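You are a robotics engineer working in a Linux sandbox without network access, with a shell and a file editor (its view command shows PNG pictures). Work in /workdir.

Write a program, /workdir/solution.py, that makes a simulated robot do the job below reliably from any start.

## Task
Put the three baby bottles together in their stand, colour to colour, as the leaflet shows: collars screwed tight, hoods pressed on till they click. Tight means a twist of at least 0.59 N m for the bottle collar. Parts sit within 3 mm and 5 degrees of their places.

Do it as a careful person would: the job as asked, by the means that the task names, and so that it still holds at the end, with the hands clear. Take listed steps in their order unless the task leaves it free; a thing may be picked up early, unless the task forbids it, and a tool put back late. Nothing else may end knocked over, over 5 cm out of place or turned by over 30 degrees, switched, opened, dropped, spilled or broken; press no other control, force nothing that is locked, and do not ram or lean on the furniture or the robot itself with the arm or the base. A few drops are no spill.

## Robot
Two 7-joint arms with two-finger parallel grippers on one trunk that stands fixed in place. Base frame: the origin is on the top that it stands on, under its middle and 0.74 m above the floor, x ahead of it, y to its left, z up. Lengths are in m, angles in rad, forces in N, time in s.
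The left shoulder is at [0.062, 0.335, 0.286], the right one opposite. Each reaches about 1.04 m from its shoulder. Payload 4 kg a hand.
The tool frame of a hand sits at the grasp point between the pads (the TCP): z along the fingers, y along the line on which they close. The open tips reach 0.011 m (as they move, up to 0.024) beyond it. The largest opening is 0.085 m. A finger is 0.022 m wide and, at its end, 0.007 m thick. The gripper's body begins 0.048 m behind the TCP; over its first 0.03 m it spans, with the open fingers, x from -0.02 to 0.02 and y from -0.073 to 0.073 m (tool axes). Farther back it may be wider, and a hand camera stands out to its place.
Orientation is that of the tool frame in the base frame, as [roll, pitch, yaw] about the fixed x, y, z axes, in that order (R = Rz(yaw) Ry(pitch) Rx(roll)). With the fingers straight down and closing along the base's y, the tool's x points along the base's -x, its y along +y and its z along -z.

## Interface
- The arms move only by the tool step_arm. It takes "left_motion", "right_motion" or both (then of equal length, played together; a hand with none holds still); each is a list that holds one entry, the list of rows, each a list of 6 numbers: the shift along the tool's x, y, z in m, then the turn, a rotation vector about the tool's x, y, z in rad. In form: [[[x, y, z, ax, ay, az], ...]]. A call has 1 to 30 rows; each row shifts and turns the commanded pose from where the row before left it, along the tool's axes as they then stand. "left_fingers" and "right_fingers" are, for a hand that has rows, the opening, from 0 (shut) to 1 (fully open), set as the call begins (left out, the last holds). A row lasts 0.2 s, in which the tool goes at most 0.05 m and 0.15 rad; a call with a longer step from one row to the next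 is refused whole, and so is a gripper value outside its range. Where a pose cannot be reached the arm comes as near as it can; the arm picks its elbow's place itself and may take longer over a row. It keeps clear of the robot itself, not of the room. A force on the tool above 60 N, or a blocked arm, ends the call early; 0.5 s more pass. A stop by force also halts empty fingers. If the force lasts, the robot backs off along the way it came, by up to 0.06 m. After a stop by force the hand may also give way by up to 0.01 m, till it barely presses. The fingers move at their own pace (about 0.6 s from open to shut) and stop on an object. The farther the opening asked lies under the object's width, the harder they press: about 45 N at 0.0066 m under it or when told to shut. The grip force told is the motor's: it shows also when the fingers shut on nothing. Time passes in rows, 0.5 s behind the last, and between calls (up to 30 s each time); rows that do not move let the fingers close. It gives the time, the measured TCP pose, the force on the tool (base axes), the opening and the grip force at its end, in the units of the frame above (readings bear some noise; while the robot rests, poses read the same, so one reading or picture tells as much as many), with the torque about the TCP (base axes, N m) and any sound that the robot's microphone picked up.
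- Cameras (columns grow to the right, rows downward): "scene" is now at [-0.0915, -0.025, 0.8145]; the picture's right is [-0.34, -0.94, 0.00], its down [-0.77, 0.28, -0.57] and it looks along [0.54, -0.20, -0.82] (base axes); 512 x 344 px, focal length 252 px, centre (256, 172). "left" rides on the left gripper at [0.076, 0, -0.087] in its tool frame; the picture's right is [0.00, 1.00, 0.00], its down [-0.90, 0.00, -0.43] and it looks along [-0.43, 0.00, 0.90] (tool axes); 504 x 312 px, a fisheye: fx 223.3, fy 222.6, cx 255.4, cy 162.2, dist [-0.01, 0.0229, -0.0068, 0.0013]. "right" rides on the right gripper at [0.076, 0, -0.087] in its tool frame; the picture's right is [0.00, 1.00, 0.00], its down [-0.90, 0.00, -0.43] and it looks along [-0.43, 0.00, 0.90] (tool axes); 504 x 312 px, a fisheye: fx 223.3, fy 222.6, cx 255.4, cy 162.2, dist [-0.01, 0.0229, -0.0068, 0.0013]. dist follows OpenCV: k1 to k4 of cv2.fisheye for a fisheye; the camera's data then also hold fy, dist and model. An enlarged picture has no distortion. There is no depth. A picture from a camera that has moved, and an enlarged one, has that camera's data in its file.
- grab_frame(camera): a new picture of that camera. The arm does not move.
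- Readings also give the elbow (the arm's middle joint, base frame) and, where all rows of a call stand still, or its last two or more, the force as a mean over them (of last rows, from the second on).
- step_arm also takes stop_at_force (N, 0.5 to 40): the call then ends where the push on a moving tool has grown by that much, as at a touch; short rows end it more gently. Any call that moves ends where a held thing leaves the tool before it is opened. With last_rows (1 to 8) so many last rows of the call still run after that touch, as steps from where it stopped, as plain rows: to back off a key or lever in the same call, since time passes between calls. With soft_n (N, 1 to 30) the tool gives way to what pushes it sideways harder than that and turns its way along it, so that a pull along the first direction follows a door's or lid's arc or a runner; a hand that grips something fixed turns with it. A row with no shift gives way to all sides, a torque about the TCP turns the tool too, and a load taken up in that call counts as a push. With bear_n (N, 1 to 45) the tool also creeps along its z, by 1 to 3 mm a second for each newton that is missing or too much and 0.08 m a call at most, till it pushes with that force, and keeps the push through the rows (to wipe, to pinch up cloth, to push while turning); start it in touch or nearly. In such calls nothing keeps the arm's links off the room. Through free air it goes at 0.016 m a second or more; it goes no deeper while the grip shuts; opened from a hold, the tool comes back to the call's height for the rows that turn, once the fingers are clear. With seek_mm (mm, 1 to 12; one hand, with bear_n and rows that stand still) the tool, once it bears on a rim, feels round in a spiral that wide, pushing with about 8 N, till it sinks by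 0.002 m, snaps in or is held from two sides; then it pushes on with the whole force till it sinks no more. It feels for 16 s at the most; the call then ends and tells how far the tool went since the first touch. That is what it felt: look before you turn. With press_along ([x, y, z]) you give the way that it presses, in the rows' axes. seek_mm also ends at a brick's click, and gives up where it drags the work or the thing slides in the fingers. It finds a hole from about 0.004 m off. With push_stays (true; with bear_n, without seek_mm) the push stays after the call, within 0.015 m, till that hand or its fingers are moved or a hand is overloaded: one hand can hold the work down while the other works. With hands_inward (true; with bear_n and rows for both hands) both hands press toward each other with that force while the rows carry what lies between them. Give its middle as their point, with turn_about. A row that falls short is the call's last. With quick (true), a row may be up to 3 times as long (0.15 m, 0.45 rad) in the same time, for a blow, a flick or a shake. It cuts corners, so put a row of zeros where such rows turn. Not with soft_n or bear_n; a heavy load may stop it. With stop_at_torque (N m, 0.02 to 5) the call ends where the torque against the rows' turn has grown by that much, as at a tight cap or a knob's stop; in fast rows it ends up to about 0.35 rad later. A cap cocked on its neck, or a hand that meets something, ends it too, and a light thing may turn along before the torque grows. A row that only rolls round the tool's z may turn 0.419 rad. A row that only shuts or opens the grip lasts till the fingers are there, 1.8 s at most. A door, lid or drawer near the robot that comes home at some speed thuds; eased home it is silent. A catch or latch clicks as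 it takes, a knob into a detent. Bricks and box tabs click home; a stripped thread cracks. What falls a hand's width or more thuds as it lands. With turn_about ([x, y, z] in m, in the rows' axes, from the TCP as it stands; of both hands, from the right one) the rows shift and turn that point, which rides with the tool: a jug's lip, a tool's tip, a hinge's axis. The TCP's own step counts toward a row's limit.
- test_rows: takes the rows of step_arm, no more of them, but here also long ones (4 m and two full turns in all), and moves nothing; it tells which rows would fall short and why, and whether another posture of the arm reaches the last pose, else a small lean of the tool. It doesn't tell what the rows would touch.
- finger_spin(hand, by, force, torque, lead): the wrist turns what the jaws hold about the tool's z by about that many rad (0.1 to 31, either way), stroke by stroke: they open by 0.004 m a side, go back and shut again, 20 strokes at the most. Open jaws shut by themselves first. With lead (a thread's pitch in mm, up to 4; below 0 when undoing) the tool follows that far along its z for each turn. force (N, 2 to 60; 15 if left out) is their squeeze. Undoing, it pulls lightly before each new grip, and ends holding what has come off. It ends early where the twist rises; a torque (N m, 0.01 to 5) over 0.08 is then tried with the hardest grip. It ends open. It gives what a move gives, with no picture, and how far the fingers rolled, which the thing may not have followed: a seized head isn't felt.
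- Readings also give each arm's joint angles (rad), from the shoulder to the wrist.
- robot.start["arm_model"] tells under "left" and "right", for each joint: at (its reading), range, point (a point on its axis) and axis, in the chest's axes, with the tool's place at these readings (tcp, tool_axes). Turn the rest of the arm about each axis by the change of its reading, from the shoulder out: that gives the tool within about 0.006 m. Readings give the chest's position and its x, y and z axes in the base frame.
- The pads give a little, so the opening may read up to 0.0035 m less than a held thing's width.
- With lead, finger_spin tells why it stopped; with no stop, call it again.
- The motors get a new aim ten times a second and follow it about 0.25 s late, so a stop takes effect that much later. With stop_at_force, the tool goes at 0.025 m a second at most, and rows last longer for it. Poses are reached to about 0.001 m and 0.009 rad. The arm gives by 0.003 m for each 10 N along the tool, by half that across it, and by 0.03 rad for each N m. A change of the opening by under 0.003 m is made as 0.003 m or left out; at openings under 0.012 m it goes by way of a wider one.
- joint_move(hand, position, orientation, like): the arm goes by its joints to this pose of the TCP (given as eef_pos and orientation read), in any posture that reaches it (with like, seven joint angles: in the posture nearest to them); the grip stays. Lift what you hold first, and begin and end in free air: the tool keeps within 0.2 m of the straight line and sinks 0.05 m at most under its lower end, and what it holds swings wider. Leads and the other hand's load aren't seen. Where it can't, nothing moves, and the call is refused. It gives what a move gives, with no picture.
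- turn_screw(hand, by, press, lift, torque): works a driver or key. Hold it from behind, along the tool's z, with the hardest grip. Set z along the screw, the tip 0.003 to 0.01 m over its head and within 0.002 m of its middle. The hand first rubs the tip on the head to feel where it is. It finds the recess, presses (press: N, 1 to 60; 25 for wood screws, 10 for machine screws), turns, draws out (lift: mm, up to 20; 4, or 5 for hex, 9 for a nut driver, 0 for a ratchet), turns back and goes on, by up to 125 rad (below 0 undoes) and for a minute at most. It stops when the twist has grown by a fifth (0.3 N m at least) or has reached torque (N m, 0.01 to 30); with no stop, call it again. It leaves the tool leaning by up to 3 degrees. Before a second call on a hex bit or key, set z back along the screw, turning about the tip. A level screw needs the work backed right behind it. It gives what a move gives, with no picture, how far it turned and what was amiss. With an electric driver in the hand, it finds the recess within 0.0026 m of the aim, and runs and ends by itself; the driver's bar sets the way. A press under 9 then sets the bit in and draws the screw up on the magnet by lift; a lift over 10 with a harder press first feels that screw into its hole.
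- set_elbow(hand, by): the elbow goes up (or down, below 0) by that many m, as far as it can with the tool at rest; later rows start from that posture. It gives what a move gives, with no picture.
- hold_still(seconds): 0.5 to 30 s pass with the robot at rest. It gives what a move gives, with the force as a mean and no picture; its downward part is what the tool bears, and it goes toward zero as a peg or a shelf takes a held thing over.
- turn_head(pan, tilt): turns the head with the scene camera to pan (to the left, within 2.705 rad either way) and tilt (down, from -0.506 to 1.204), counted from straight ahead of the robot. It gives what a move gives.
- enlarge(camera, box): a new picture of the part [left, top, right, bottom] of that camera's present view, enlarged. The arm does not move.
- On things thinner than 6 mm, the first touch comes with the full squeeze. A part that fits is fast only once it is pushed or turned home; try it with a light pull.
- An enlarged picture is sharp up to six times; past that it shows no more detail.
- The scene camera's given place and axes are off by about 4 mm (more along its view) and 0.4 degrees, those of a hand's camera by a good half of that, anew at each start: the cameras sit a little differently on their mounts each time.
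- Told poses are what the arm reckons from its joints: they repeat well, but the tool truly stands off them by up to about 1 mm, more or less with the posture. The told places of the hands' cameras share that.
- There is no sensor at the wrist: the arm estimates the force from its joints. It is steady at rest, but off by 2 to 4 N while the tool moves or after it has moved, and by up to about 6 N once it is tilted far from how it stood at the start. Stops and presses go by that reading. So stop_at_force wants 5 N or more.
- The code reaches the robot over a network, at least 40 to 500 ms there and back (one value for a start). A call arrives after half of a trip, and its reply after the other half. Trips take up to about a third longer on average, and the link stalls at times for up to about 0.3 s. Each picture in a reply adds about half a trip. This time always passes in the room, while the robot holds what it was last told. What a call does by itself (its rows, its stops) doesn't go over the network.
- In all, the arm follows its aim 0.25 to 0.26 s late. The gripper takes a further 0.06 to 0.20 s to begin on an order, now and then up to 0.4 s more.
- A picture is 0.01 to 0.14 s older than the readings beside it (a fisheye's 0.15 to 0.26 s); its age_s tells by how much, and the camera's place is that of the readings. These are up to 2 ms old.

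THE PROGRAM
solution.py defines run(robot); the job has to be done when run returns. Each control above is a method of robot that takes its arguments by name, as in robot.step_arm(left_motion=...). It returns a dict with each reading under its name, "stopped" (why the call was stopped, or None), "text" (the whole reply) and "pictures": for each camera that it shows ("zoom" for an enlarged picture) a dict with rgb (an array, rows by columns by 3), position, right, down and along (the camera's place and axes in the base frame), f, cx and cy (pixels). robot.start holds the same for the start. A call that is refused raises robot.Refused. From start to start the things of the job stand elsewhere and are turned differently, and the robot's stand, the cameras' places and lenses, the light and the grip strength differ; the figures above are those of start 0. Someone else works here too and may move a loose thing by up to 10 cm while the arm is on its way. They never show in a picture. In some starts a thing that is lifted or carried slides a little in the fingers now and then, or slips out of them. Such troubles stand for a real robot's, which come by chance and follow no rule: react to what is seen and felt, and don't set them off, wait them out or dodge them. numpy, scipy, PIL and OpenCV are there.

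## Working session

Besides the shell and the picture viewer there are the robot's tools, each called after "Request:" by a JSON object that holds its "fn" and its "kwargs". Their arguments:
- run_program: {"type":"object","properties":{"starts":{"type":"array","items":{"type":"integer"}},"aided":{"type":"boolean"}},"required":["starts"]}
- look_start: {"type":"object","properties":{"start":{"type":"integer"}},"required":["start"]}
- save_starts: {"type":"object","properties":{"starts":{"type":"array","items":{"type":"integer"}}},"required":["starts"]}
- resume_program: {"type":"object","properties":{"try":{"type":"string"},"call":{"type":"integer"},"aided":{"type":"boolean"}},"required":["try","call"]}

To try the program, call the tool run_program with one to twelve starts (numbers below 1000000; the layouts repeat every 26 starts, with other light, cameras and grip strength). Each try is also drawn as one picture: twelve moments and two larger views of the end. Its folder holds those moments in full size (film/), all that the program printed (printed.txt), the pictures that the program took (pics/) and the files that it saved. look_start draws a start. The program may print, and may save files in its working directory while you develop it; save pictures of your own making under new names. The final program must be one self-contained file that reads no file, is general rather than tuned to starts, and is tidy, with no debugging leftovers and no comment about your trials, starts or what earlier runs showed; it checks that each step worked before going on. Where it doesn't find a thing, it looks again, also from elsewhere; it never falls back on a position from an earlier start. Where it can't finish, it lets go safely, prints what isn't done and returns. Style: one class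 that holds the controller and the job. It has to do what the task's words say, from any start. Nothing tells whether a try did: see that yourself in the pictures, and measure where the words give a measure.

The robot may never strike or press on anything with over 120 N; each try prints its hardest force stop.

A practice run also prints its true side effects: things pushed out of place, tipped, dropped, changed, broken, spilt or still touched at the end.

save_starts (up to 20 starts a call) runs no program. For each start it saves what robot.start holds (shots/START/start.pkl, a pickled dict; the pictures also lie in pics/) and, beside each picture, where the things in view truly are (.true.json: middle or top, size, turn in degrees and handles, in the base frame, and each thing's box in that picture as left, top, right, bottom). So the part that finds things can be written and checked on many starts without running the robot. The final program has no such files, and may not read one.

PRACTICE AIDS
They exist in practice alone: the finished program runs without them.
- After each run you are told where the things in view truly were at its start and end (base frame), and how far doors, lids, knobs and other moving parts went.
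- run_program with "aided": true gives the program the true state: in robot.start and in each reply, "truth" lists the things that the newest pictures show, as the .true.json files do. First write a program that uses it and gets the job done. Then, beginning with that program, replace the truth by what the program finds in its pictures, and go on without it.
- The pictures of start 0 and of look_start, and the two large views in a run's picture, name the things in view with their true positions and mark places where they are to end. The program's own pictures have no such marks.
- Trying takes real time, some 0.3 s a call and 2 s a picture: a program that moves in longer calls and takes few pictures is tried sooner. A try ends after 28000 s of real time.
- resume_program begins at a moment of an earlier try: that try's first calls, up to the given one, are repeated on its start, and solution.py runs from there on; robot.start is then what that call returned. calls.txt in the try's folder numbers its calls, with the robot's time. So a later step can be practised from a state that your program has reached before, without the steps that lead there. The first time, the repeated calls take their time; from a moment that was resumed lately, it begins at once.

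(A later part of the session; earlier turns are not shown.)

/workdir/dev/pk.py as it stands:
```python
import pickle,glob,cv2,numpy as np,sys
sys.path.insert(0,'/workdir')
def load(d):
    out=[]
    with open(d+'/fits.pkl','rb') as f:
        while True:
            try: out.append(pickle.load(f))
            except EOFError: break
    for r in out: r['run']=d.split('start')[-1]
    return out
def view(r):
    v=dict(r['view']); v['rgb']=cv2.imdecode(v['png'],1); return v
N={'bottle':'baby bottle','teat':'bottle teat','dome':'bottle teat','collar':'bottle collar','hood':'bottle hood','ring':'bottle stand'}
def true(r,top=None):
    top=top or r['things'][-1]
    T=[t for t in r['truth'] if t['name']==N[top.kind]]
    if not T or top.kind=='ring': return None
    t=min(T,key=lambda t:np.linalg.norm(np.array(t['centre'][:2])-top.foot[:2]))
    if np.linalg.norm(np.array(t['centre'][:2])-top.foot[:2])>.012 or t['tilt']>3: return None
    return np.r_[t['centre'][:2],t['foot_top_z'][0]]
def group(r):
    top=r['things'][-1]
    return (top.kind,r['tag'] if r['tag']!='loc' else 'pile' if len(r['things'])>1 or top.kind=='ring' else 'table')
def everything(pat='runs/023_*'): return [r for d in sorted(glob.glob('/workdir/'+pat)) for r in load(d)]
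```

```bash
cd /workdir; cp job.py dev/job_v4.py; cat runs/031_*/log.txt | grep -o "heard: [a-z ,]*" | sort | uniq -c; echo snaps-needed: $(cat runs/031_*/log.txt | grep -c "^== snap"); echo set_aside: $(cat runs/031_*/log.txt | grep -c "^== set_aside"); cat dev/tight.py; python dev/tight.py runs/031_start245 runs/031_start251 runs/031_start106 | cut -c1-260
```

```text
     30 heard: snap
snaps-needed: 11
set_aside: 0
import sys,re
for d in sys.argv[1:]:
    L=open(d+'/log.txt').read().split('\n'); print(d)
    for i,l in enumerate(L):
        if l.startswith('== tighten'):
            j=next(k for k in range(i,len(L)) if L[k].startswith('  tight') or L[k].startswith('== rec'))
            B=L[i:j]; k=[n for n,x in enumerate(B) if '17 bear' in x]
            if not k: continue
            k=k[0]; g=lambda x,p:(re.search(p,x) or [0,''])[1]
            print(' ',l[11:],'rel',g(L[i-1],r'REL (\S+)'),'->',g(L[j+1],r'REL (\S+)'),'bot',g(L[i-1],r'bottle (\S+)'),'->',g(L[j+1],r'bottle (\S+)'),'pushes',sum('2 bear' in x for x in B),'w',g(B[k],r' w(\S+ g\d+)'),'F',g(B[k-1],r'F(\(.*?\))'),'Tz',g(B[k-1],r'T\(.* (\S+?)\)'),'->',g(B[k],r'F(\(.*?\))'),g(B[k],r'T\(.* (\S+?)\) w'),'dz',round(float(g(B[k],r'p\(.*? (\S+)\)'))-float(g(B[k-1],r'p\(.*? (\S+)\)')),1),g(B[k],r'(row \d+)'))
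runs/031_start245
  26 tilt 0.00 rel 255.0 -> 251.0 bot 126.0 -> 117.0 pushes 5 w 46.4 g41 F (4 -10 26) Tz -0.04 -> (-2 0 2) 0.04 dz -0.3 row 16
  28 tilt 0.00 rel 251.0 -> 248.0 bot 117.0 -> 97.0 pushes 6 w 48.0 g41 F (6 -10 26) Tz 0.17 -> (7 -14 28) 0.51 dz -1.0 
  28 tilt 0.00 rel 248.0 -> 247.0 bot 97.0 -> 89.0 pushes 6 w 46.4 g41 F (4 -10 28) Tz -0.12 -> (-2 -1 1) 0.10 dz -1.5 row 15
  26 tilt 0.00 rel 129.0 -> 123.0 bot -52.0 -> -62.0 pushes 7 w 47.2 g41 F (6 -11 25) Tz 0.01 -> (-1 -2 1) 0.10 dz 0.2 row 10
  28 tilt 0.00 rel 123.0 -> 121.0 bot -62.0 -> -65.0 pushes 7 w 46.4 g40 F (8 -9 25) Tz 0.14 -> (-1 0 2) 0.18 dz -1.0 row 9
  26 tilt 0.00 rel 315.0 -> 310.0 bot 170.0 -> 159.0 pushes 3 w 47.2 g41 F (-10 7 26) Tz 0.05 -> (-9 8 24) 0.31 dz -2.7 
  28 tilt 0.00 rel 310.0 -> 308.0 bot 159.0 -> 138.0 pushes 5 w 46.4 g41 F (-9 7 27) Tz 0.05 -> (-11 9 30) 0.69 dz 0.0 
  28 tilt 0.00 rel 308.0 -> 306.0 bot 134.0 -> 109.0 pushes 3 w 46.4 g41 F (-8 8 28) Tz -0.06 -> (-10 8 28) 0.54 dz -0.1 
  30 tilt 0.00 rel 306.0 -> 306.0 bot 109.0 -> 101.0 pushes 3 w 47.2 g41 F (-9 6 32) Tz -0.10 -> (-0 -2 1) -0.07 dz 0.3 row 8
  30 tilt 0.00 rel 306.0 -> 306.0 bot 101.0 -> 86.0 pushes 3 w 46.4 g40 F (-8 6 31) Tz -0.11 -> (-1 -1 1) -0.07 dz -0.7 row 16
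runs/031_start251
  26 tilt 0.00 rel 67.0 -> 38.0 bot -15.0 -> -13.0 pushes 6 w 47.5 g44 F (8 -9 25) Tz -0.08 -> (10 -9 26) -0.12 dz -0.2 
  28 tilt 0.00 rel 38.0 -> 6.0 bot -13.0 -> -9.0 pushes 7 w 47.3 g44 F (9 -9 26) Tz -0.19 -> (10 -11 28) -0.18 dz -0.3 
  28 tilt 0.00 rel 314.0 -> 308.0 bot -11.0 -> -35.0 pushes 7 w 47.3 g44 F (9 -11 26) Tz 0.05 -> (8 -13 29) 0.31 dz -0.1 
  30 tilt 0.00 rel 308.0 -> 306.0 bot -35.0 -> -43.0 pushes 7 w 47.5 g44 F (9 -10 28) Tz -0.05 -> (0 -1 2) -0.04 dz 0.0 row 7
  30 tilt 0.00 rel 306.0 -> 305.0 bot -43.0 -> -45.0 pushes 7 w 46.9 g44 F (10 -10 28) Tz -0.14 -> (-0 0 1) -0.28 dz -0.7 row 8
  26 tilt 0.00 rel 258.0 -> 254.0 bot -34.0 -> -39.0 pushes 1 w 46.0 g43 F (-10 6 27) Tz -0.06 -> (-3 0 1) -0.04 dz -1.7 row 13
  28 tilt 0.00 rel 254.0 -> 252.0 bot -39.0 -> -49.0 pushes 1 w 46.4 g43 F (-12 6 28) Tz 0.03 -> (-10 10 27) 0.42 dz -4.8 
  28 tilt 0.00 rel 252.0 -> 251.0 bot -49.0 -> -57.0 pushes 1 w 46.4 g44 F (-13 9 30) Tz -0.24 -> (-2 0 2) -0.04 dz 0.3 row 7
  26 tilt 0.00 rel 34.0 -> 30.0 bot -16.0 -> -31.0 pushes 1 w 46.4 g44 F (-12 9 27) Tz -0.08 -> (-10 10 26) 0.54 dz -1.1 
  28 tilt 0.00 rel 30.0 -> 25.0 bot -31.0 -> -34.0 pushes 3 w 46.4 g44 F (-11 10 28) Tz -0.16 -> (-2 1 2) -0.18 dz 0.4 row 7
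  28 tilt 0.00 rel 25.0 -> 24.0 bot -34.0 -> -42.0 pushes 1 w 46.4 g44 F (-9 7 27) Tz 0.07 -> (-2 -0 2) -0.24 dz -0.8 row 12
runs/031_start106
  26 tilt 0.00 rel 207.0 -> 203.0 bot 107.0 -> 91.0 pushes 2 w 46.5 g41 F (-10 -11 26) Tz -0.06 -> (-2 -3 1) 0.07 dz -0.2 row 17
  28 tilt 0.00 rel 203.0 -> 200.0 bot 91.0 -> 91.0 pushes 4 w 48.0 g41 F (-10 -11 27) Tz -0.15 -> (-1 -5 2) -0.08 dz -0.4 row 10
  26 tilt 0.00 rel 19.0 -> 15.0 bot -87.0 -> -91.0 pushes 4 w 46.5 g41 F (-8 -10 27) Tz -0.19 -> (-2 -3 0) 0.05 dz -0.5 row 12
  28 tilt 0.00 rel 15.0 -> 12.0 bot -91.0 -> -100.0 pushes 4 w 46.5 g41 F (-11 -10 29) Tz 0.07 -> (-7 -14 27) 0.59 dz -1.8 
  28 tilt 0.00 rel 12.0 -> 11.0 bot -100.0 -> -103.0 pushes 2 w 46.8 g41 F (-10 -9 27) Tz -0.11 -> (1 -3 0) -0.05 dz 0.6 row 4
  26 tilt 0.00 rel 39.0 -> 35.0 bot 124.0 -> 116.0 pushes 4 w 47.7 g41 F (6 10 25) Tz 0.05 -> (2 0 2) 0.17 dz -0.3 row 11
  28 tilt 0.00 rel 35.0 -> 31.0 bot 116.0 -> 112.0 pushes 5 w 46.5 g41 F (6 12 27) Tz 0.19 -> (0 -1 2) 0.14 dz 0.2 row 8
```

```bash
cd /workdir/dev; python t_hood.py hood '031_*' | tail -4;  for k in teat collar; do python t_hood.py $k '031_*'; done; cd ..; cat runs/031_*/log.txt | grep " slid " | awk '{d=$NF; sub(/\)/,"",d); if (d+0>2.4 || d+0<-2.4) print}' | cut -c1-130
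```

```text
252 52 g t0.00 true [ 0.1 -0.1] took [-0.3 -0.0] slid [-0.3 -0.0] w44.0 (0, 0.114)
252 57 p t0.01 true [-0.6 -0.2] took [-0.3 -0.0] slid [-0.3  0.0] w43.3 (0, 0.114)
252 62 b t-0.52 true [12.5 -0.4] took [ 12.6   0.0] slid [12.9 -0.0] w43.5 (0, 0.114)
hood 30 true y rms 0.4597308703407024 took err [ 0.6  0.5] slid err [ 0.7  0.5] mean [ 0.1  0.1]
teat 31 true y rms 0.5318342398893308 took err [ 0.5  0.5] slid err [ 0.5  0.5] mean [-0.2  0.0]
collar 30 true y rms 0.42191368122550316 took err [ 0.7  0.4] slid err [ 0.6  0.4] mean [ 0.4 -0.0]
  FIT28@121 slid a teat(683 -77) s0.92 v0.75 err(0.0 -0.3) dz0.0 tilt0 d(-0.0 0.0 -4.1)
```

```bash
cd /workdir; ls; wc -l job.py solution.py; cat dev/inject.py | head -80
```

```text
__pycache__
dev
job.py
pics
runs
shots
solution.py
start0
tools_map.py
tools_sheet.py
  1456 job.py
  1579 solution.py
  3035 total
INJECT={
 201:[('slip','teat',.015,0.),('slip','collar',.022,1.),('slip','hood',.025,2.)],
 202:[('slip','bottle',.02,1.),('slip','teat',.008,2.),('slip','hood',.01,0.)],
 203:[('off','hood',.007),('off','collar',.005),('off','teat',.005),('stand','bottle',np.array([.05,.04,0]))],
 204:[('drop','hood',.03),('drop','hood',.08),('drop','collar',.09),('drop','teat',.06)],
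}
```

```bash
cd /workdir; sed -n 1,420p job.py
```

```text
"""Puts three baby bottles together in their stand: bottles, teats, collars, hoods."""
from itertools import combinations_with_replacement, product
from types import SimpleNamespace as Thing

import cv2
import numpy as np
from scipy.spatial import ConvexHull
from scipy.spatial.transform import Rotation

UP = np.array([0., 0., 1.])
HANDS = ('left', 'right')
COLOURS = ('pink', 'blue', 'green')
KINDS = ('bottle', 'teat', 'collar', 'hood')

# Colours as (magenta against green, warm against cold), counted from grey. The light mostly changes the warmth.
GREY = np.array([.04, -.11])
TINTS = {'pink': (.30, .25), 'blue': (-.08, -.62), 'green': (-.44, .02), 'amber': (-.12, .56)}

# Round things as (radius, height) outlines. The dome is what shows of a teat above its collar; the crown is a hood's top.
OUTLINES = {
    'bottle': [(.023, 0), (.025, .003), (.025, .082), (.017, .095), (.017, .109)],
    'teat': [(.0125, 0), (.0125, .006), (.017, .006), (.017, .008), (.0125, .008), (.012, .016), (.009, .023),
             (.005, .027), (.0055, .034), (.003, .041)],
    'collar': [(.0235, 0), (.0235, .011), (.0208, .011), (.0208, .0165)],
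    'hood': [(.023, 0), (.023, .040), (.020, .044)],
    'ring': [(.0336, 0), (.0336, 0)],
    'crown': [(.02, 0), (.02, 0)]}
OUTLINES['dome'] = [(.0122, .011)] + OUTLINES['teat'][5:]
BORES = {'collar': [(.0131, .0165), (.0183, 0)], 'ring': [(.0273, 0), (.05, 0)]}
BAND = (.036, .075)
# The circles that show as sharp edges to a camera on the side of a part's top, and on the side of its foot.
NECK = [(.017, .109), (.0155, .109), (.0255, .076)]
EDGES = {'bottle': (NECK, NECK), 'teat': ([(.017, .008)], [(.017, .006)]),
         'collar': ([(.0235, .011), (.0208, .0165), (.0131, .0165)], [(.0235, 0), (.0183, 0)]),
         'hood': ([(.0227, .0414), (.0239, 0)], [(.0233, 0), (.0214, 0), (.0205, .0425)])}
CLEAR = {'bottle': .5, 'hood': .3}  # parts that let light through are fitted by edges at least this sharp
LYING = {'bottle': np.pi / 2, 'teat': 1.97, 'collar': np.pi / 2, 'hood': np.pi / 2}  # the lean of a part on its side
# How far off a part may be let go and still settle: on its foot, and on its side.
SETTLING = {'bottle': (.27, .5), 'teat': (.5, .5), 'collar': (.8, .1), 'hood': (.5, .5)}
COLUMNS = {'bottle': [(.025, .088), (.018, .109)], 'teat': [(.017, .008), (.0125, .024), (.006, .041)],
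           'collar': [(.0235, .017)], 'hood': [(.023, .044)]}
SEATS = {'ring': .034, 'bottle': .006, 'teat': .109, 'collar': .103, 'hood': .114}
RESTS = {**SEATS, 'collar': .109, 'hood': .119}  # before they are screwed down or pressed home
STAND = (.25, .08, .034)
PITCH = .081
THREAD = .0035 / (2 * np.pi)
SHEET = (.42, .134, .265)  # the leaflet's width, how far it leans back, and its height
CIRCLE = np.array([[np.cos(a), np.sin(a)] for a in np.linspace(0, 2 * np.pi, 40, endpoint=False)])

# How parts are held: the fingertips' height over the foot, the width there, the openings around it and on it,
# and how far from its foot a fallen part is pinched.
GRIPS = {'bottle': Thing(tips=.050, width=.050, around=.068, shut=.040, fallen=.056),
         'teat': Thing(tips=.0115, width=.024, around=.042, shut=.014, fallen=.009),
         'collar': Thing(tips=.0017, width=.047, around=.062, shut=.030, fallen=.008),
         'hood': Thing(tips=.016, width=.044, around=.062, shut=.040, fallen=.022),
         'crown': Thing(tips=0., width=0., around=0., shut=0.)}
UPPER_ARM, FOREARM, HAND = .4208, .3143, .310
READY = [0, 0, 1.35, 0, 1.75, 0]
PARKED = [0, 0, .35, 0, 1.9, 0]
TILTS = np.radians([-30, -20, -10, 0, 8, 16, 24, 32, 40])
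WIDE_TILTS = np.radians(np.arange(-45, 61, 5))
ROLLS = np.linspace(-2.8, 2.8, 41)
STILL = [0.] * 6


# ---------------------------------------------------------------- geometry

def unit(v):
    return v / (np.linalg.norm(v, axis=-1, keepdims=True) + 1e-12)


def wrap(angle):
    return (angle + np.pi) % (2 * np.pi) - np.pi


def level(angle):
    return np.stack([np.cos(angle), np.sin(angle), 0 * angle], -1)


def turned(vector):
    return Rotation.from_rotvec(vector).as_matrix()


def frames(yaw, tilt):
    """Tool axes, as columns, with the camera's side toward yaw and the fingers tilted that way from straight down."""
    yaw, tilt = np.broadcast_arrays(yaw, tilt)
    c, s = np.cos(tilt)[..., None], np.sin(tilt)[..., None]
    return np.stack([level(yaw) * c + UP * s, level(yaw - np.pi / 2), level(yaw) * s - UP * c], -1)


def tip_reach(opening):
    return .011 + .0545 * (np.sqrt(1 - ((opening / 2 - .0048) / .0572) ** 2) - .752)


def grip_point(part, yaw, tilt):
    """Where the TCP is when the pads' ends hold a part."""
    grip, corner = GRIPS[part.kind], .006 * np.cos(tilt) + .011 * abs(np.sin(tilt))
    pinch = part.foot + part.axis * (grip.tips + .006 if upright(part) else grip.fallen)
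    lift = corner - .006 if upright(part) else np.maximum(corner + .002 - pinch[2], 0)
    return pinch + UP * np.asarray(lift)[..., None] - frames(yaw, tilt)[..., 2] * (tip_reach(grip.width) - .006)


def screw_point(foot, yaw, tilt):
    """Where the TCP is when the pads cover the whole rim of a collar on its bottle."""
    return grip_point(solid('collar', None, foot - UP * (.0047 + .011 * abs(np.sin(tilt)))), yaw, tilt)


def hand_balls(opening):
    """The hand as balls (x, y, z, radius) in the tool frame."""
    a, tip, knuckle = opening / 2, tip_reach(opening), .029 + .31 * opening
    half = [(x, a + .0035, tip - z, .004) for x in (-.007, .007) for z in (.004, .016)]
    half += [(0, a + .006, tip - .024, .01), (0, a + .017, tip - .046, .013), (0, knuckle, -.05, .018),
             (0, knuckle, -.075, .018), (.06, .033, -.155, .024)]
    middle = [(0, 0, -.072, .024), (0, 0, -.115, .044), (0, 0, -.16, .046), (.083, 0, -.097, .027), (.06, 0, -.155, .024),
              (-.045, 0, -.11, .03), (0, 0, -.21, .05), (0, 0, -.26, .05), (0, 0, -HAND, .055)]
    return np.array(half + [(x, -y, z, r) for x, y, z, r in half] + middle)


def finger_blocks(opening):
    """The corners of blocks, in the tool frame, that cover the fingers and the palm."""
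    a, tip = opening / 2, tip_reach(opening)
    blocks = [np.array(list(product((-.022, .022), (-.075, .075), (-.046, -.08))))]
    for side in (-1, 1):
        blocks.append(np.array(list(product((-.0122, .0122), (side * (a - .001), side * (a + .016)), (tip + .0012, tip - .04)))))
        blocks.append(np.array([(x, side * y, z) for x in (-.021, .021) for y, z in
                                ((a + .002, tip - .035), (a + .034, tip - .035), (.075, -.06), (.005, -.06))]))
    return blocks


def to_segment(points, a, b):
    share = np.clip(((points - a) * (b - a)).sum(-1) / ((b - a) ** 2).sum(-1), 0, 1)
    return np.linalg.norm(points - a - share[..., None] * (b - a), axis=-1)


def outside(*gaps):
    """The distance to a solid, from the distances to its faces."""
    gaps = np.array(np.broadcast_arrays(*gaps))
    return np.linalg.norm(np.maximum(gaps, 0), axis=0) + np.minimum(gaps.max(0), 0)


def solid(kind, colour, foot, axis=UP):
    return Thing(kind=kind, colour='amber' if kind in ('teat', 'dome') else colour, foot=np.array(foot, float), axis=axis)


def height(kind):
    return OUTLINES[kind][-1][1]


def upright(thing):
    return thing.axis[2] > .9


def heading_of(thing):
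    return np.arctan2(thing.axis[1], thing.axis[0])


def middle_of(thing):
    return thing.foot + thing.axis * height(thing.kind) / 2


def apart(one, other):
    """How far two things' middles are from each other, seen from above."""
    return np.linalg.norm((middle_of(one) - middle_of(other))[:2])


def columns(thing):
    """Upright cylinders (x, y, radius, top) that cover a part."""
    if upright(thing):
        return [(*thing.foot[:2], r, thing.foot[2] + z) for r, z in COLUMNS[thing.kind]]
    return [(*(thing.foot + thing.axis * share * height(thing.kind))[:2], COLUMNS[thing.kind][0][0], rims(thing)[..., 2].max())
            for share in (.15, .5, .85)]


def resting(kind, colour, spot, lean=0., heading=0.):
    """A part with its middle over a spot that it rests on, its top leaning toward a heading."""
    axis = UP * np.cos(lean) + level(heading) * np.sin(lean)
    rise = max(r * np.sin(lean) - z * axis[2] for r, z in OUTLINES[kind])
    return solid(kind, colour, spot - axis * [1, 1, 0] * height(kind) / 2 + rise * UP, axis)


def circles(outline, foot, axis):
    a = unit(np.cross(axis, [1., 0, 0] if abs(axis[0]) < .9 else [0, 1., 0]))
    r, h = np.array(outline, float).T
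    return foot + h[:, None, None] * axis + r[:, None, None] * (CIRCLE @ np.array([a, np.cross(axis, a)]))


def rims(thing):
    return circles(OUTLINES[thing.kind], thing.foot, thing.axis)


def grid(*spans):
    return np.stack(np.meshgrid(*spans), -1).reshape(-1, len(spans))


def sheet_points(poses, across, upward):
    """Points of leaflets whose lower edges have their middles at (x, y, yaw); 0 to 1 spans the sheet."""
    x, y, yaw = (poses[..., i, None] for i in range(3))
    u, v = (across - .5) * SHEET[0], upward * SHEET[1]
    return np.stack([x + u * np.cos(yaw) - v * np.sin(yaw), y + u * np.sin(yaw) + v * np.cos(yaw),
                     upward * SHEET[2] + 0 * x], -1)


# ---------------------------------------------------------------- pictures

def bend(view, angle):
    return angle * (1 + sum(k * angle ** (2 * i + 2) for i, k in enumerate(view['dist'])))


def project(view, points):
    v = (points - view['position']) @ np.array([view['right'], view['down'], view['along']]).T
    if view.get('model') == 'fisheye':
        r = np.hypot(v[..., 0], v[..., 1]) + 1e-9
        scale = bend(view, np.minimum(np.arctan2(r, v[..., 2]), 1.6)) / r
    else:
        scale = 1 / np.maximum(v[..., 2], .01)
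    return v[..., :2] * scale[..., None] * [view['f'], view.get('fy', view['f'])] + [view['cx'], view['cy']]


def on_level(view, pixel, z):
    """The point at height z that a pixel shows."""
    xy = (np.asarray(pixel) - [view['cx'], view['cy']]) / [view['f'], view.get('fy', view['f'])]
    if view.get('model') == 'fisheye':
        angles = np.linspace(0, 1.5, 200)
        xy = unit(xy) * np.tan(np.interp(np.linalg.norm(xy), bend(view, angles), angles))
    ray = xy[0] * view['right'] + xy[1] * view['down'] + view['along']
    return view['position'] + ray * (z - view['position'][2]) / min(ray[2], -1e-3)


def sample(view, image, points):
    """An image's values at these points, and which of them are in the picture."""
    u, v = np.moveaxis(np.round(project(view, points)).astype(int), -1, 0)
    inside = (u >= 0) & (v >= 0) & (u < image.shape[1]) & (v < image.shape[0])
    return image[np.clip(v, 0, image.shape[0] - 1), np.clip(u, 0, image.shape[1] - 1)] * inside, inside


def tint(view, colour):
    """How strongly, from 0 to 1, each pixel shows this colour."""
    if 'chroma' not in view:
        rgb = cv2.GaussianBlur(view['rgb'].astype(np.float32), (0, 0), .6)
        r, g, b = np.moveaxis(np.log(rgb + 8), -1, 0)
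        chroma = np.stack([(r + b - 2 * g) / 6 ** .5, (r - b) / 2 ** .5], -1) - GREY
        greyish = chroma[(abs(chroma - [0, -.06]) < [.08, .24]).all(-1) & (rgb.max(-1) > 30)]
        view['chroma'] = chroma - np.median(np.vstack([greyish, np.zeros((2000, 2))]), axis=0)
        view['light'] = rgb.max(-1)
    if colour not in view:
        stretch = [1, .35 if colour in ('pink', 'green') else 1]
        a, b = np.multiply(TINTS[colour], stretch)
        along, across = np.moveaxis(view['chroma'] * stretch @ np.array([[a, -b], [b, a]]) / (a * a + b * b), -1, 0)
        along = along - 1.5 * np.maximum(abs(across) - .25 * along, 0)
        cast = np.clip(np.percentile(np.append(along[along < .45], 0), 80), 0, .25)
        share = np.clip((along - cast - .13) / .45, 0, 1).astype(np.float32)
        beside = cv2.dilate(view['light'] * share, np.ones((5, 5)))
        view[colour] = share * np.clip(3 * view['light'] / (beside + 1) - 1, 0, 1)
    return view[colour]


def paint(canvas, pixels, value):
    hull = cv2.convexHull(np.round(np.clip(pixels.reshape(-1, 2), -1e4, 1e4) * 64).astype(np.int32))
    cv2.fillConvexPoly(canvas, hull, value, cv2.LINE_AA, 6)


def silhouette(canvas, to_canvas, eye, things, colour):
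    """Draws where these things, the farthest first, show the colour."""
    for thing in sorted(things, key=lambda t: t.kind == 'dome'):
        def fill(outline, value):
            edges = to_canvas(circles(outline, thing.foot, thing.axis))
            for i in range(max(len(edges) - 1, 1)):
                paint(canvas, edges[i:i + 2], value)
        outline, value = OUTLINES[thing.kind], 255 * (thing.colour == colour)
        if thing.kind == 'bottle':
            low, high = [(.025, z) for z in BAND]
            viewer = (eye - thing.foot) @ thing.axis
            fill([(.025, STAND[2] - SEATS['bottle']), low], 0)
            fill([low, high], value)
            if not BAND[0] < viewer < BAND[1]:
                fill([high] + outline[2:] if viewer > BAND[1] else outline[:2] + [low], 0)
        else:
            fill(outline, value)
            if thing.kind in BORES:
                area, gap = cv2.intersectConvexConvex(*np.float32(to_canvas(circles(BORES[thing.kind], thing.foot, thing.axis))))
                if area > 0:
                    paint(canvas, gap, 0)
    return canvas.astype(np.float32) / 255


def match(view, colour, model, start, hidden=(), size=128, blurs=(5., 2.5, 1.2)):
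    """Fits the things that model(x) lists to a picture; x holds lengths. Hidden blocks count for nothing.

    The score is the overlap between the drawn and the seen colour, from 0 to 1."""
    x = np.array(start, float)
    corners = np.concatenate([project(view, rims(t)).reshape(-1, 2) for t in model(x) if t.colour == colour])
    span = np.ptp(corners, axis=0).max()
    scale = size / (1.5 * span + 4)
    shift = size / 2 - scale * (corners.min(0) + corners.max(0)) / 2
    warp = np.c_[np.eye(2) * scale, shift + scale / 2]
    source = tint(view, colour)
    seen = cv2.warpAffine(cv2.GaussianBlur(source, (0, 0), .4 / scale) if scale < .7 else source, warp, (size, size))
    free = cv2.warpAffine(np.full(source.shape, 255, np.uint8), warp, (size, size))

    def to_canvas(points):
        return project(view, points) * scale + shift

    def draw(x):
        return silhouette(np.zeros((size, size), np.uint8), to_canvas, view['position'], model(x), colour)

    def smooth(image, blur):
        return cv2.GaussianBlur(image * free, (0, 0), blur)

    for block in hidden:
        paint(free, to_canvas(block), 0)
    free = (free > 250).astype(np.float32)
    step = .05 / size
    for blur in blurs:
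        soft = np.hypot(blur, .7 * scale)
        reach = cv2.getStructuringElement(cv2.MORPH_ELLIPSE, (int(size * .08 + 1.5 * soft) * 2 + 1,) * 2)
        near = cv2.dilate(draw(x), reach) > .5
        target = smooth(seen, blur)[near]
        for _ in range(5):
            slopes = [smooth(draw(x + d) - draw(x - d), soft)[near] / 2 for d in step * np.eye(len(x))]
            system = np.column_stack(slopes + [smooth(draw(x), soft)[near]])
            normal = system.T @ system + 1e-3 * np.eye(len(x) + 1)
            *move, gain = np.linalg.solve(normal, system.T @ target)
            move = np.clip(step * np.array(move) / max(gain, .15), -.008, .008)
            x += move
            if abs(move).max() < .1 * step:
                break
    whole = draw(x)
    _, blobs = cv2.connectedComponents((seen * free > .3).astype(np.uint8))
    near |= np.isin(blobs, blobs[(whole > .5) & (blobs > 0)])
    drawn = smooth(whole, soft)[near] * np.clip(gain, .35 if model(x)[-1].kind == 'ring' else .85, 1)
    target = smooth(seen, blur)[near]
    return Thing(x=x, things=model(x), score=np.minimum(drawn, target).sum() / (np.maximum(drawn, target).sum() + 1e-6),
                 shown=(whole * free).sum() / (whole.sum() + 1e-6), pixels=span)


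def trace(view, thing, ways, hidden):
    """Shifts a part a little, along two ways, onto the picture's edges; also gives how sharp these are, from 0 to 1."""
    blur = .00025 * view['f'] / np.linalg.norm(thing.foot - view['position'])
    planes = cv2.split(cv2.GaussianBlur(np.log(view['rgb'].astype(np.float32) + 20), (0, 0), blur))
    free = np.ones(planes[0].shape, np.uint8)
    for block in hidden:
        paint(free, project(view, block), 0)
    edges = EDGES[thing.kind][int((view['position'] - middle_of(thing)) @ thing.axis < 0)]
    sides = np.array([circles([(r + d, z) for r, z in edges], thing.foot, thing.axis).reshape(-1, 3) for d in (-.0004, .0004)])
    shift = np.zeros(3)
    for step in (.0004, .0001):
        shifts = shift + step * grid(range(-12, 13), range(-12, 13)) @ ways
        points = sides[:, None] + shifts[:, None]
        contrast = np.linalg.norm([np.subtract(*sample(view, plane, points)[0]) for plane in planes], axis=0)
        shown = sample(view, free, points)[0].all(0)
        sharpness = (np.tanh(contrast / .2) * shown).sum(1) / (shown.sum(1) + 5)
        shift = shifts[sharpness.argmax()]
    return solid(thing.kind, thing.colour, thing.foot + shift, thing.axis), sharpness.max()


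def tipped_fits(view, kind, colour, spot, hidden, size):
    """Fits of a part that is upside down at a spot, and of one that lies there, headed one way and the other."""
    def lying(x):
        return [resting(kind, colour, [*x[:2], spot[2]], LYING[kind], x[2] / .02)]

    rough = max((match(view, colour, lying, [*spot[:2], .02 * a], hidden, 40, (2., 1.2)) for a in np.arange(8) * np.pi / 4),
                key=lambda f: f.score)
    fits = [match(view, colour, lying, rough.x + [0, 0, .02 * a], hidden, size, (2.5, 1.2)) for a in (0, np.pi)]
    if kind in ('collar', 'hood'):
        fits.append(match(view, colour, lambda x: [resting(kind, colour, [*x, spot[2]], np.pi)], spot[:2], hidden, size))
    return fits


def sightings(view, wanted, fallen=(), hidden=()):
    """The stand's rings and the wanted parts that a picture shows, each with a score. Fallen ones may lie any way up."""
    middles = {'bottle': .052, 'teat': .012, 'collar': .012, 'hood': .024, 'ring': SEATS['ring']}
    found = []
    for colour in TINTS:
        kinds = [kind for kind in KINDS if (kind, colour) in wanted] + ['ring'] * (colour in COLOURS)
        _, _, boxes, centres = cv2.connectedComponentsWithStats((tint(view, colour) > .3).astype(np.uint8))
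        for box, centre in zip(boxes[1:], centres[1:]):
            spot = on_level(view, centre, .03)
            width = max(box[2:4]) / np.ptp(project(view, circles([(.005, 0)], spot, UP))[0], axis=0).max() * .01
            if not kinds or box[4] < 12 or not .02 < width < .13 or np.hypot(*spot[:2]) > 1.3:
                continue
            fits = []
            for kind in kinds:
                start = on_level(view, centre, middles[kind])[:2]
                if kind == 'bottle':
                    start += .012 * unit(start - view['position'][:2])
                z = SEATS['ring'] * (kind == 'ring')
                fits.append(match(view, colour, lambda x: [solid(kind, colour, [*x, z])], start, hidden, 48, (1.2,)))
                if (kind, colour) in fallen and fits[-1].shown > .4:
                    for fit in tipped_fits(view, kind, colour, on_level(view, centre, .018) * [1, 1, 0], hidden, 48):
                        fit.score -= .05
                        fits.append(fit)
            fit = max(fits, key=lambda f: f.score * (f.shown > .6))
            if fit.score > .5 and fit.shown > .6:
                thing = fit.things[0]
                thing.score = fit.score - .3 * (1 - fit.shown) - 1.5 / fit.pixels
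                found.append(thing)
    return found


def find_leaflet(view, near):
    """The pose and score of the printed sheet of the leaflet's size that stands out best around a place."""
    grey = cv2.GaussianBlur(np.log(view['rgb'].min(-1).astype(np.float32) + 15), (0, 0), .7)
    paper = cv2.morphologyEx(grey, cv2.MORPH_CLOSE, np.ones((3, 3)))
    strokes = cv2.dilate(cv2.morphologyEx(grey, cv2.MORPH_BLACKHAT, np.ones((7, 7))), np.ones((5, 5)))
    ink = cv2.blur(np.clip((strokes - .08) / .15, 0, 1), (5, 5))
    line = np.linspace(.05, .95, 10)
    face = [g.ravel() for g in np.meshgrid(line, line[::2] + .05)]

    def border(poses, gap):
        a, b = gap / SHEET[0], gap / np.hypot(*SHEET[1:])
        return sheet_points(poses, np.r_[line, line, 0 * line - a, 0 * line + 1 + a],
                            np.r_[0 * line - b, 0 * line + 1 + b, line, line])

    def score(poses, gap):
        (inner, a), (outer, b) = sample(view, paper, border(poses, -gap)), sample(view, paper, border(poses, gap))
        edge = (np.clip(inner - outer, -.1, .3) / .3 * a * b).mean(1)
        printed = sample(view, ink, sheet_points(poses, *face))[0].mean(1)
        return edge + printed - .5 * sample(view, ink, border(poses, .04))[0].mean(1)

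    poses = grid(np.arange(-.66, .67, .03), np.arange(-.66, .67, .03), np.arange(-np.pi, np.pi, .15))
```

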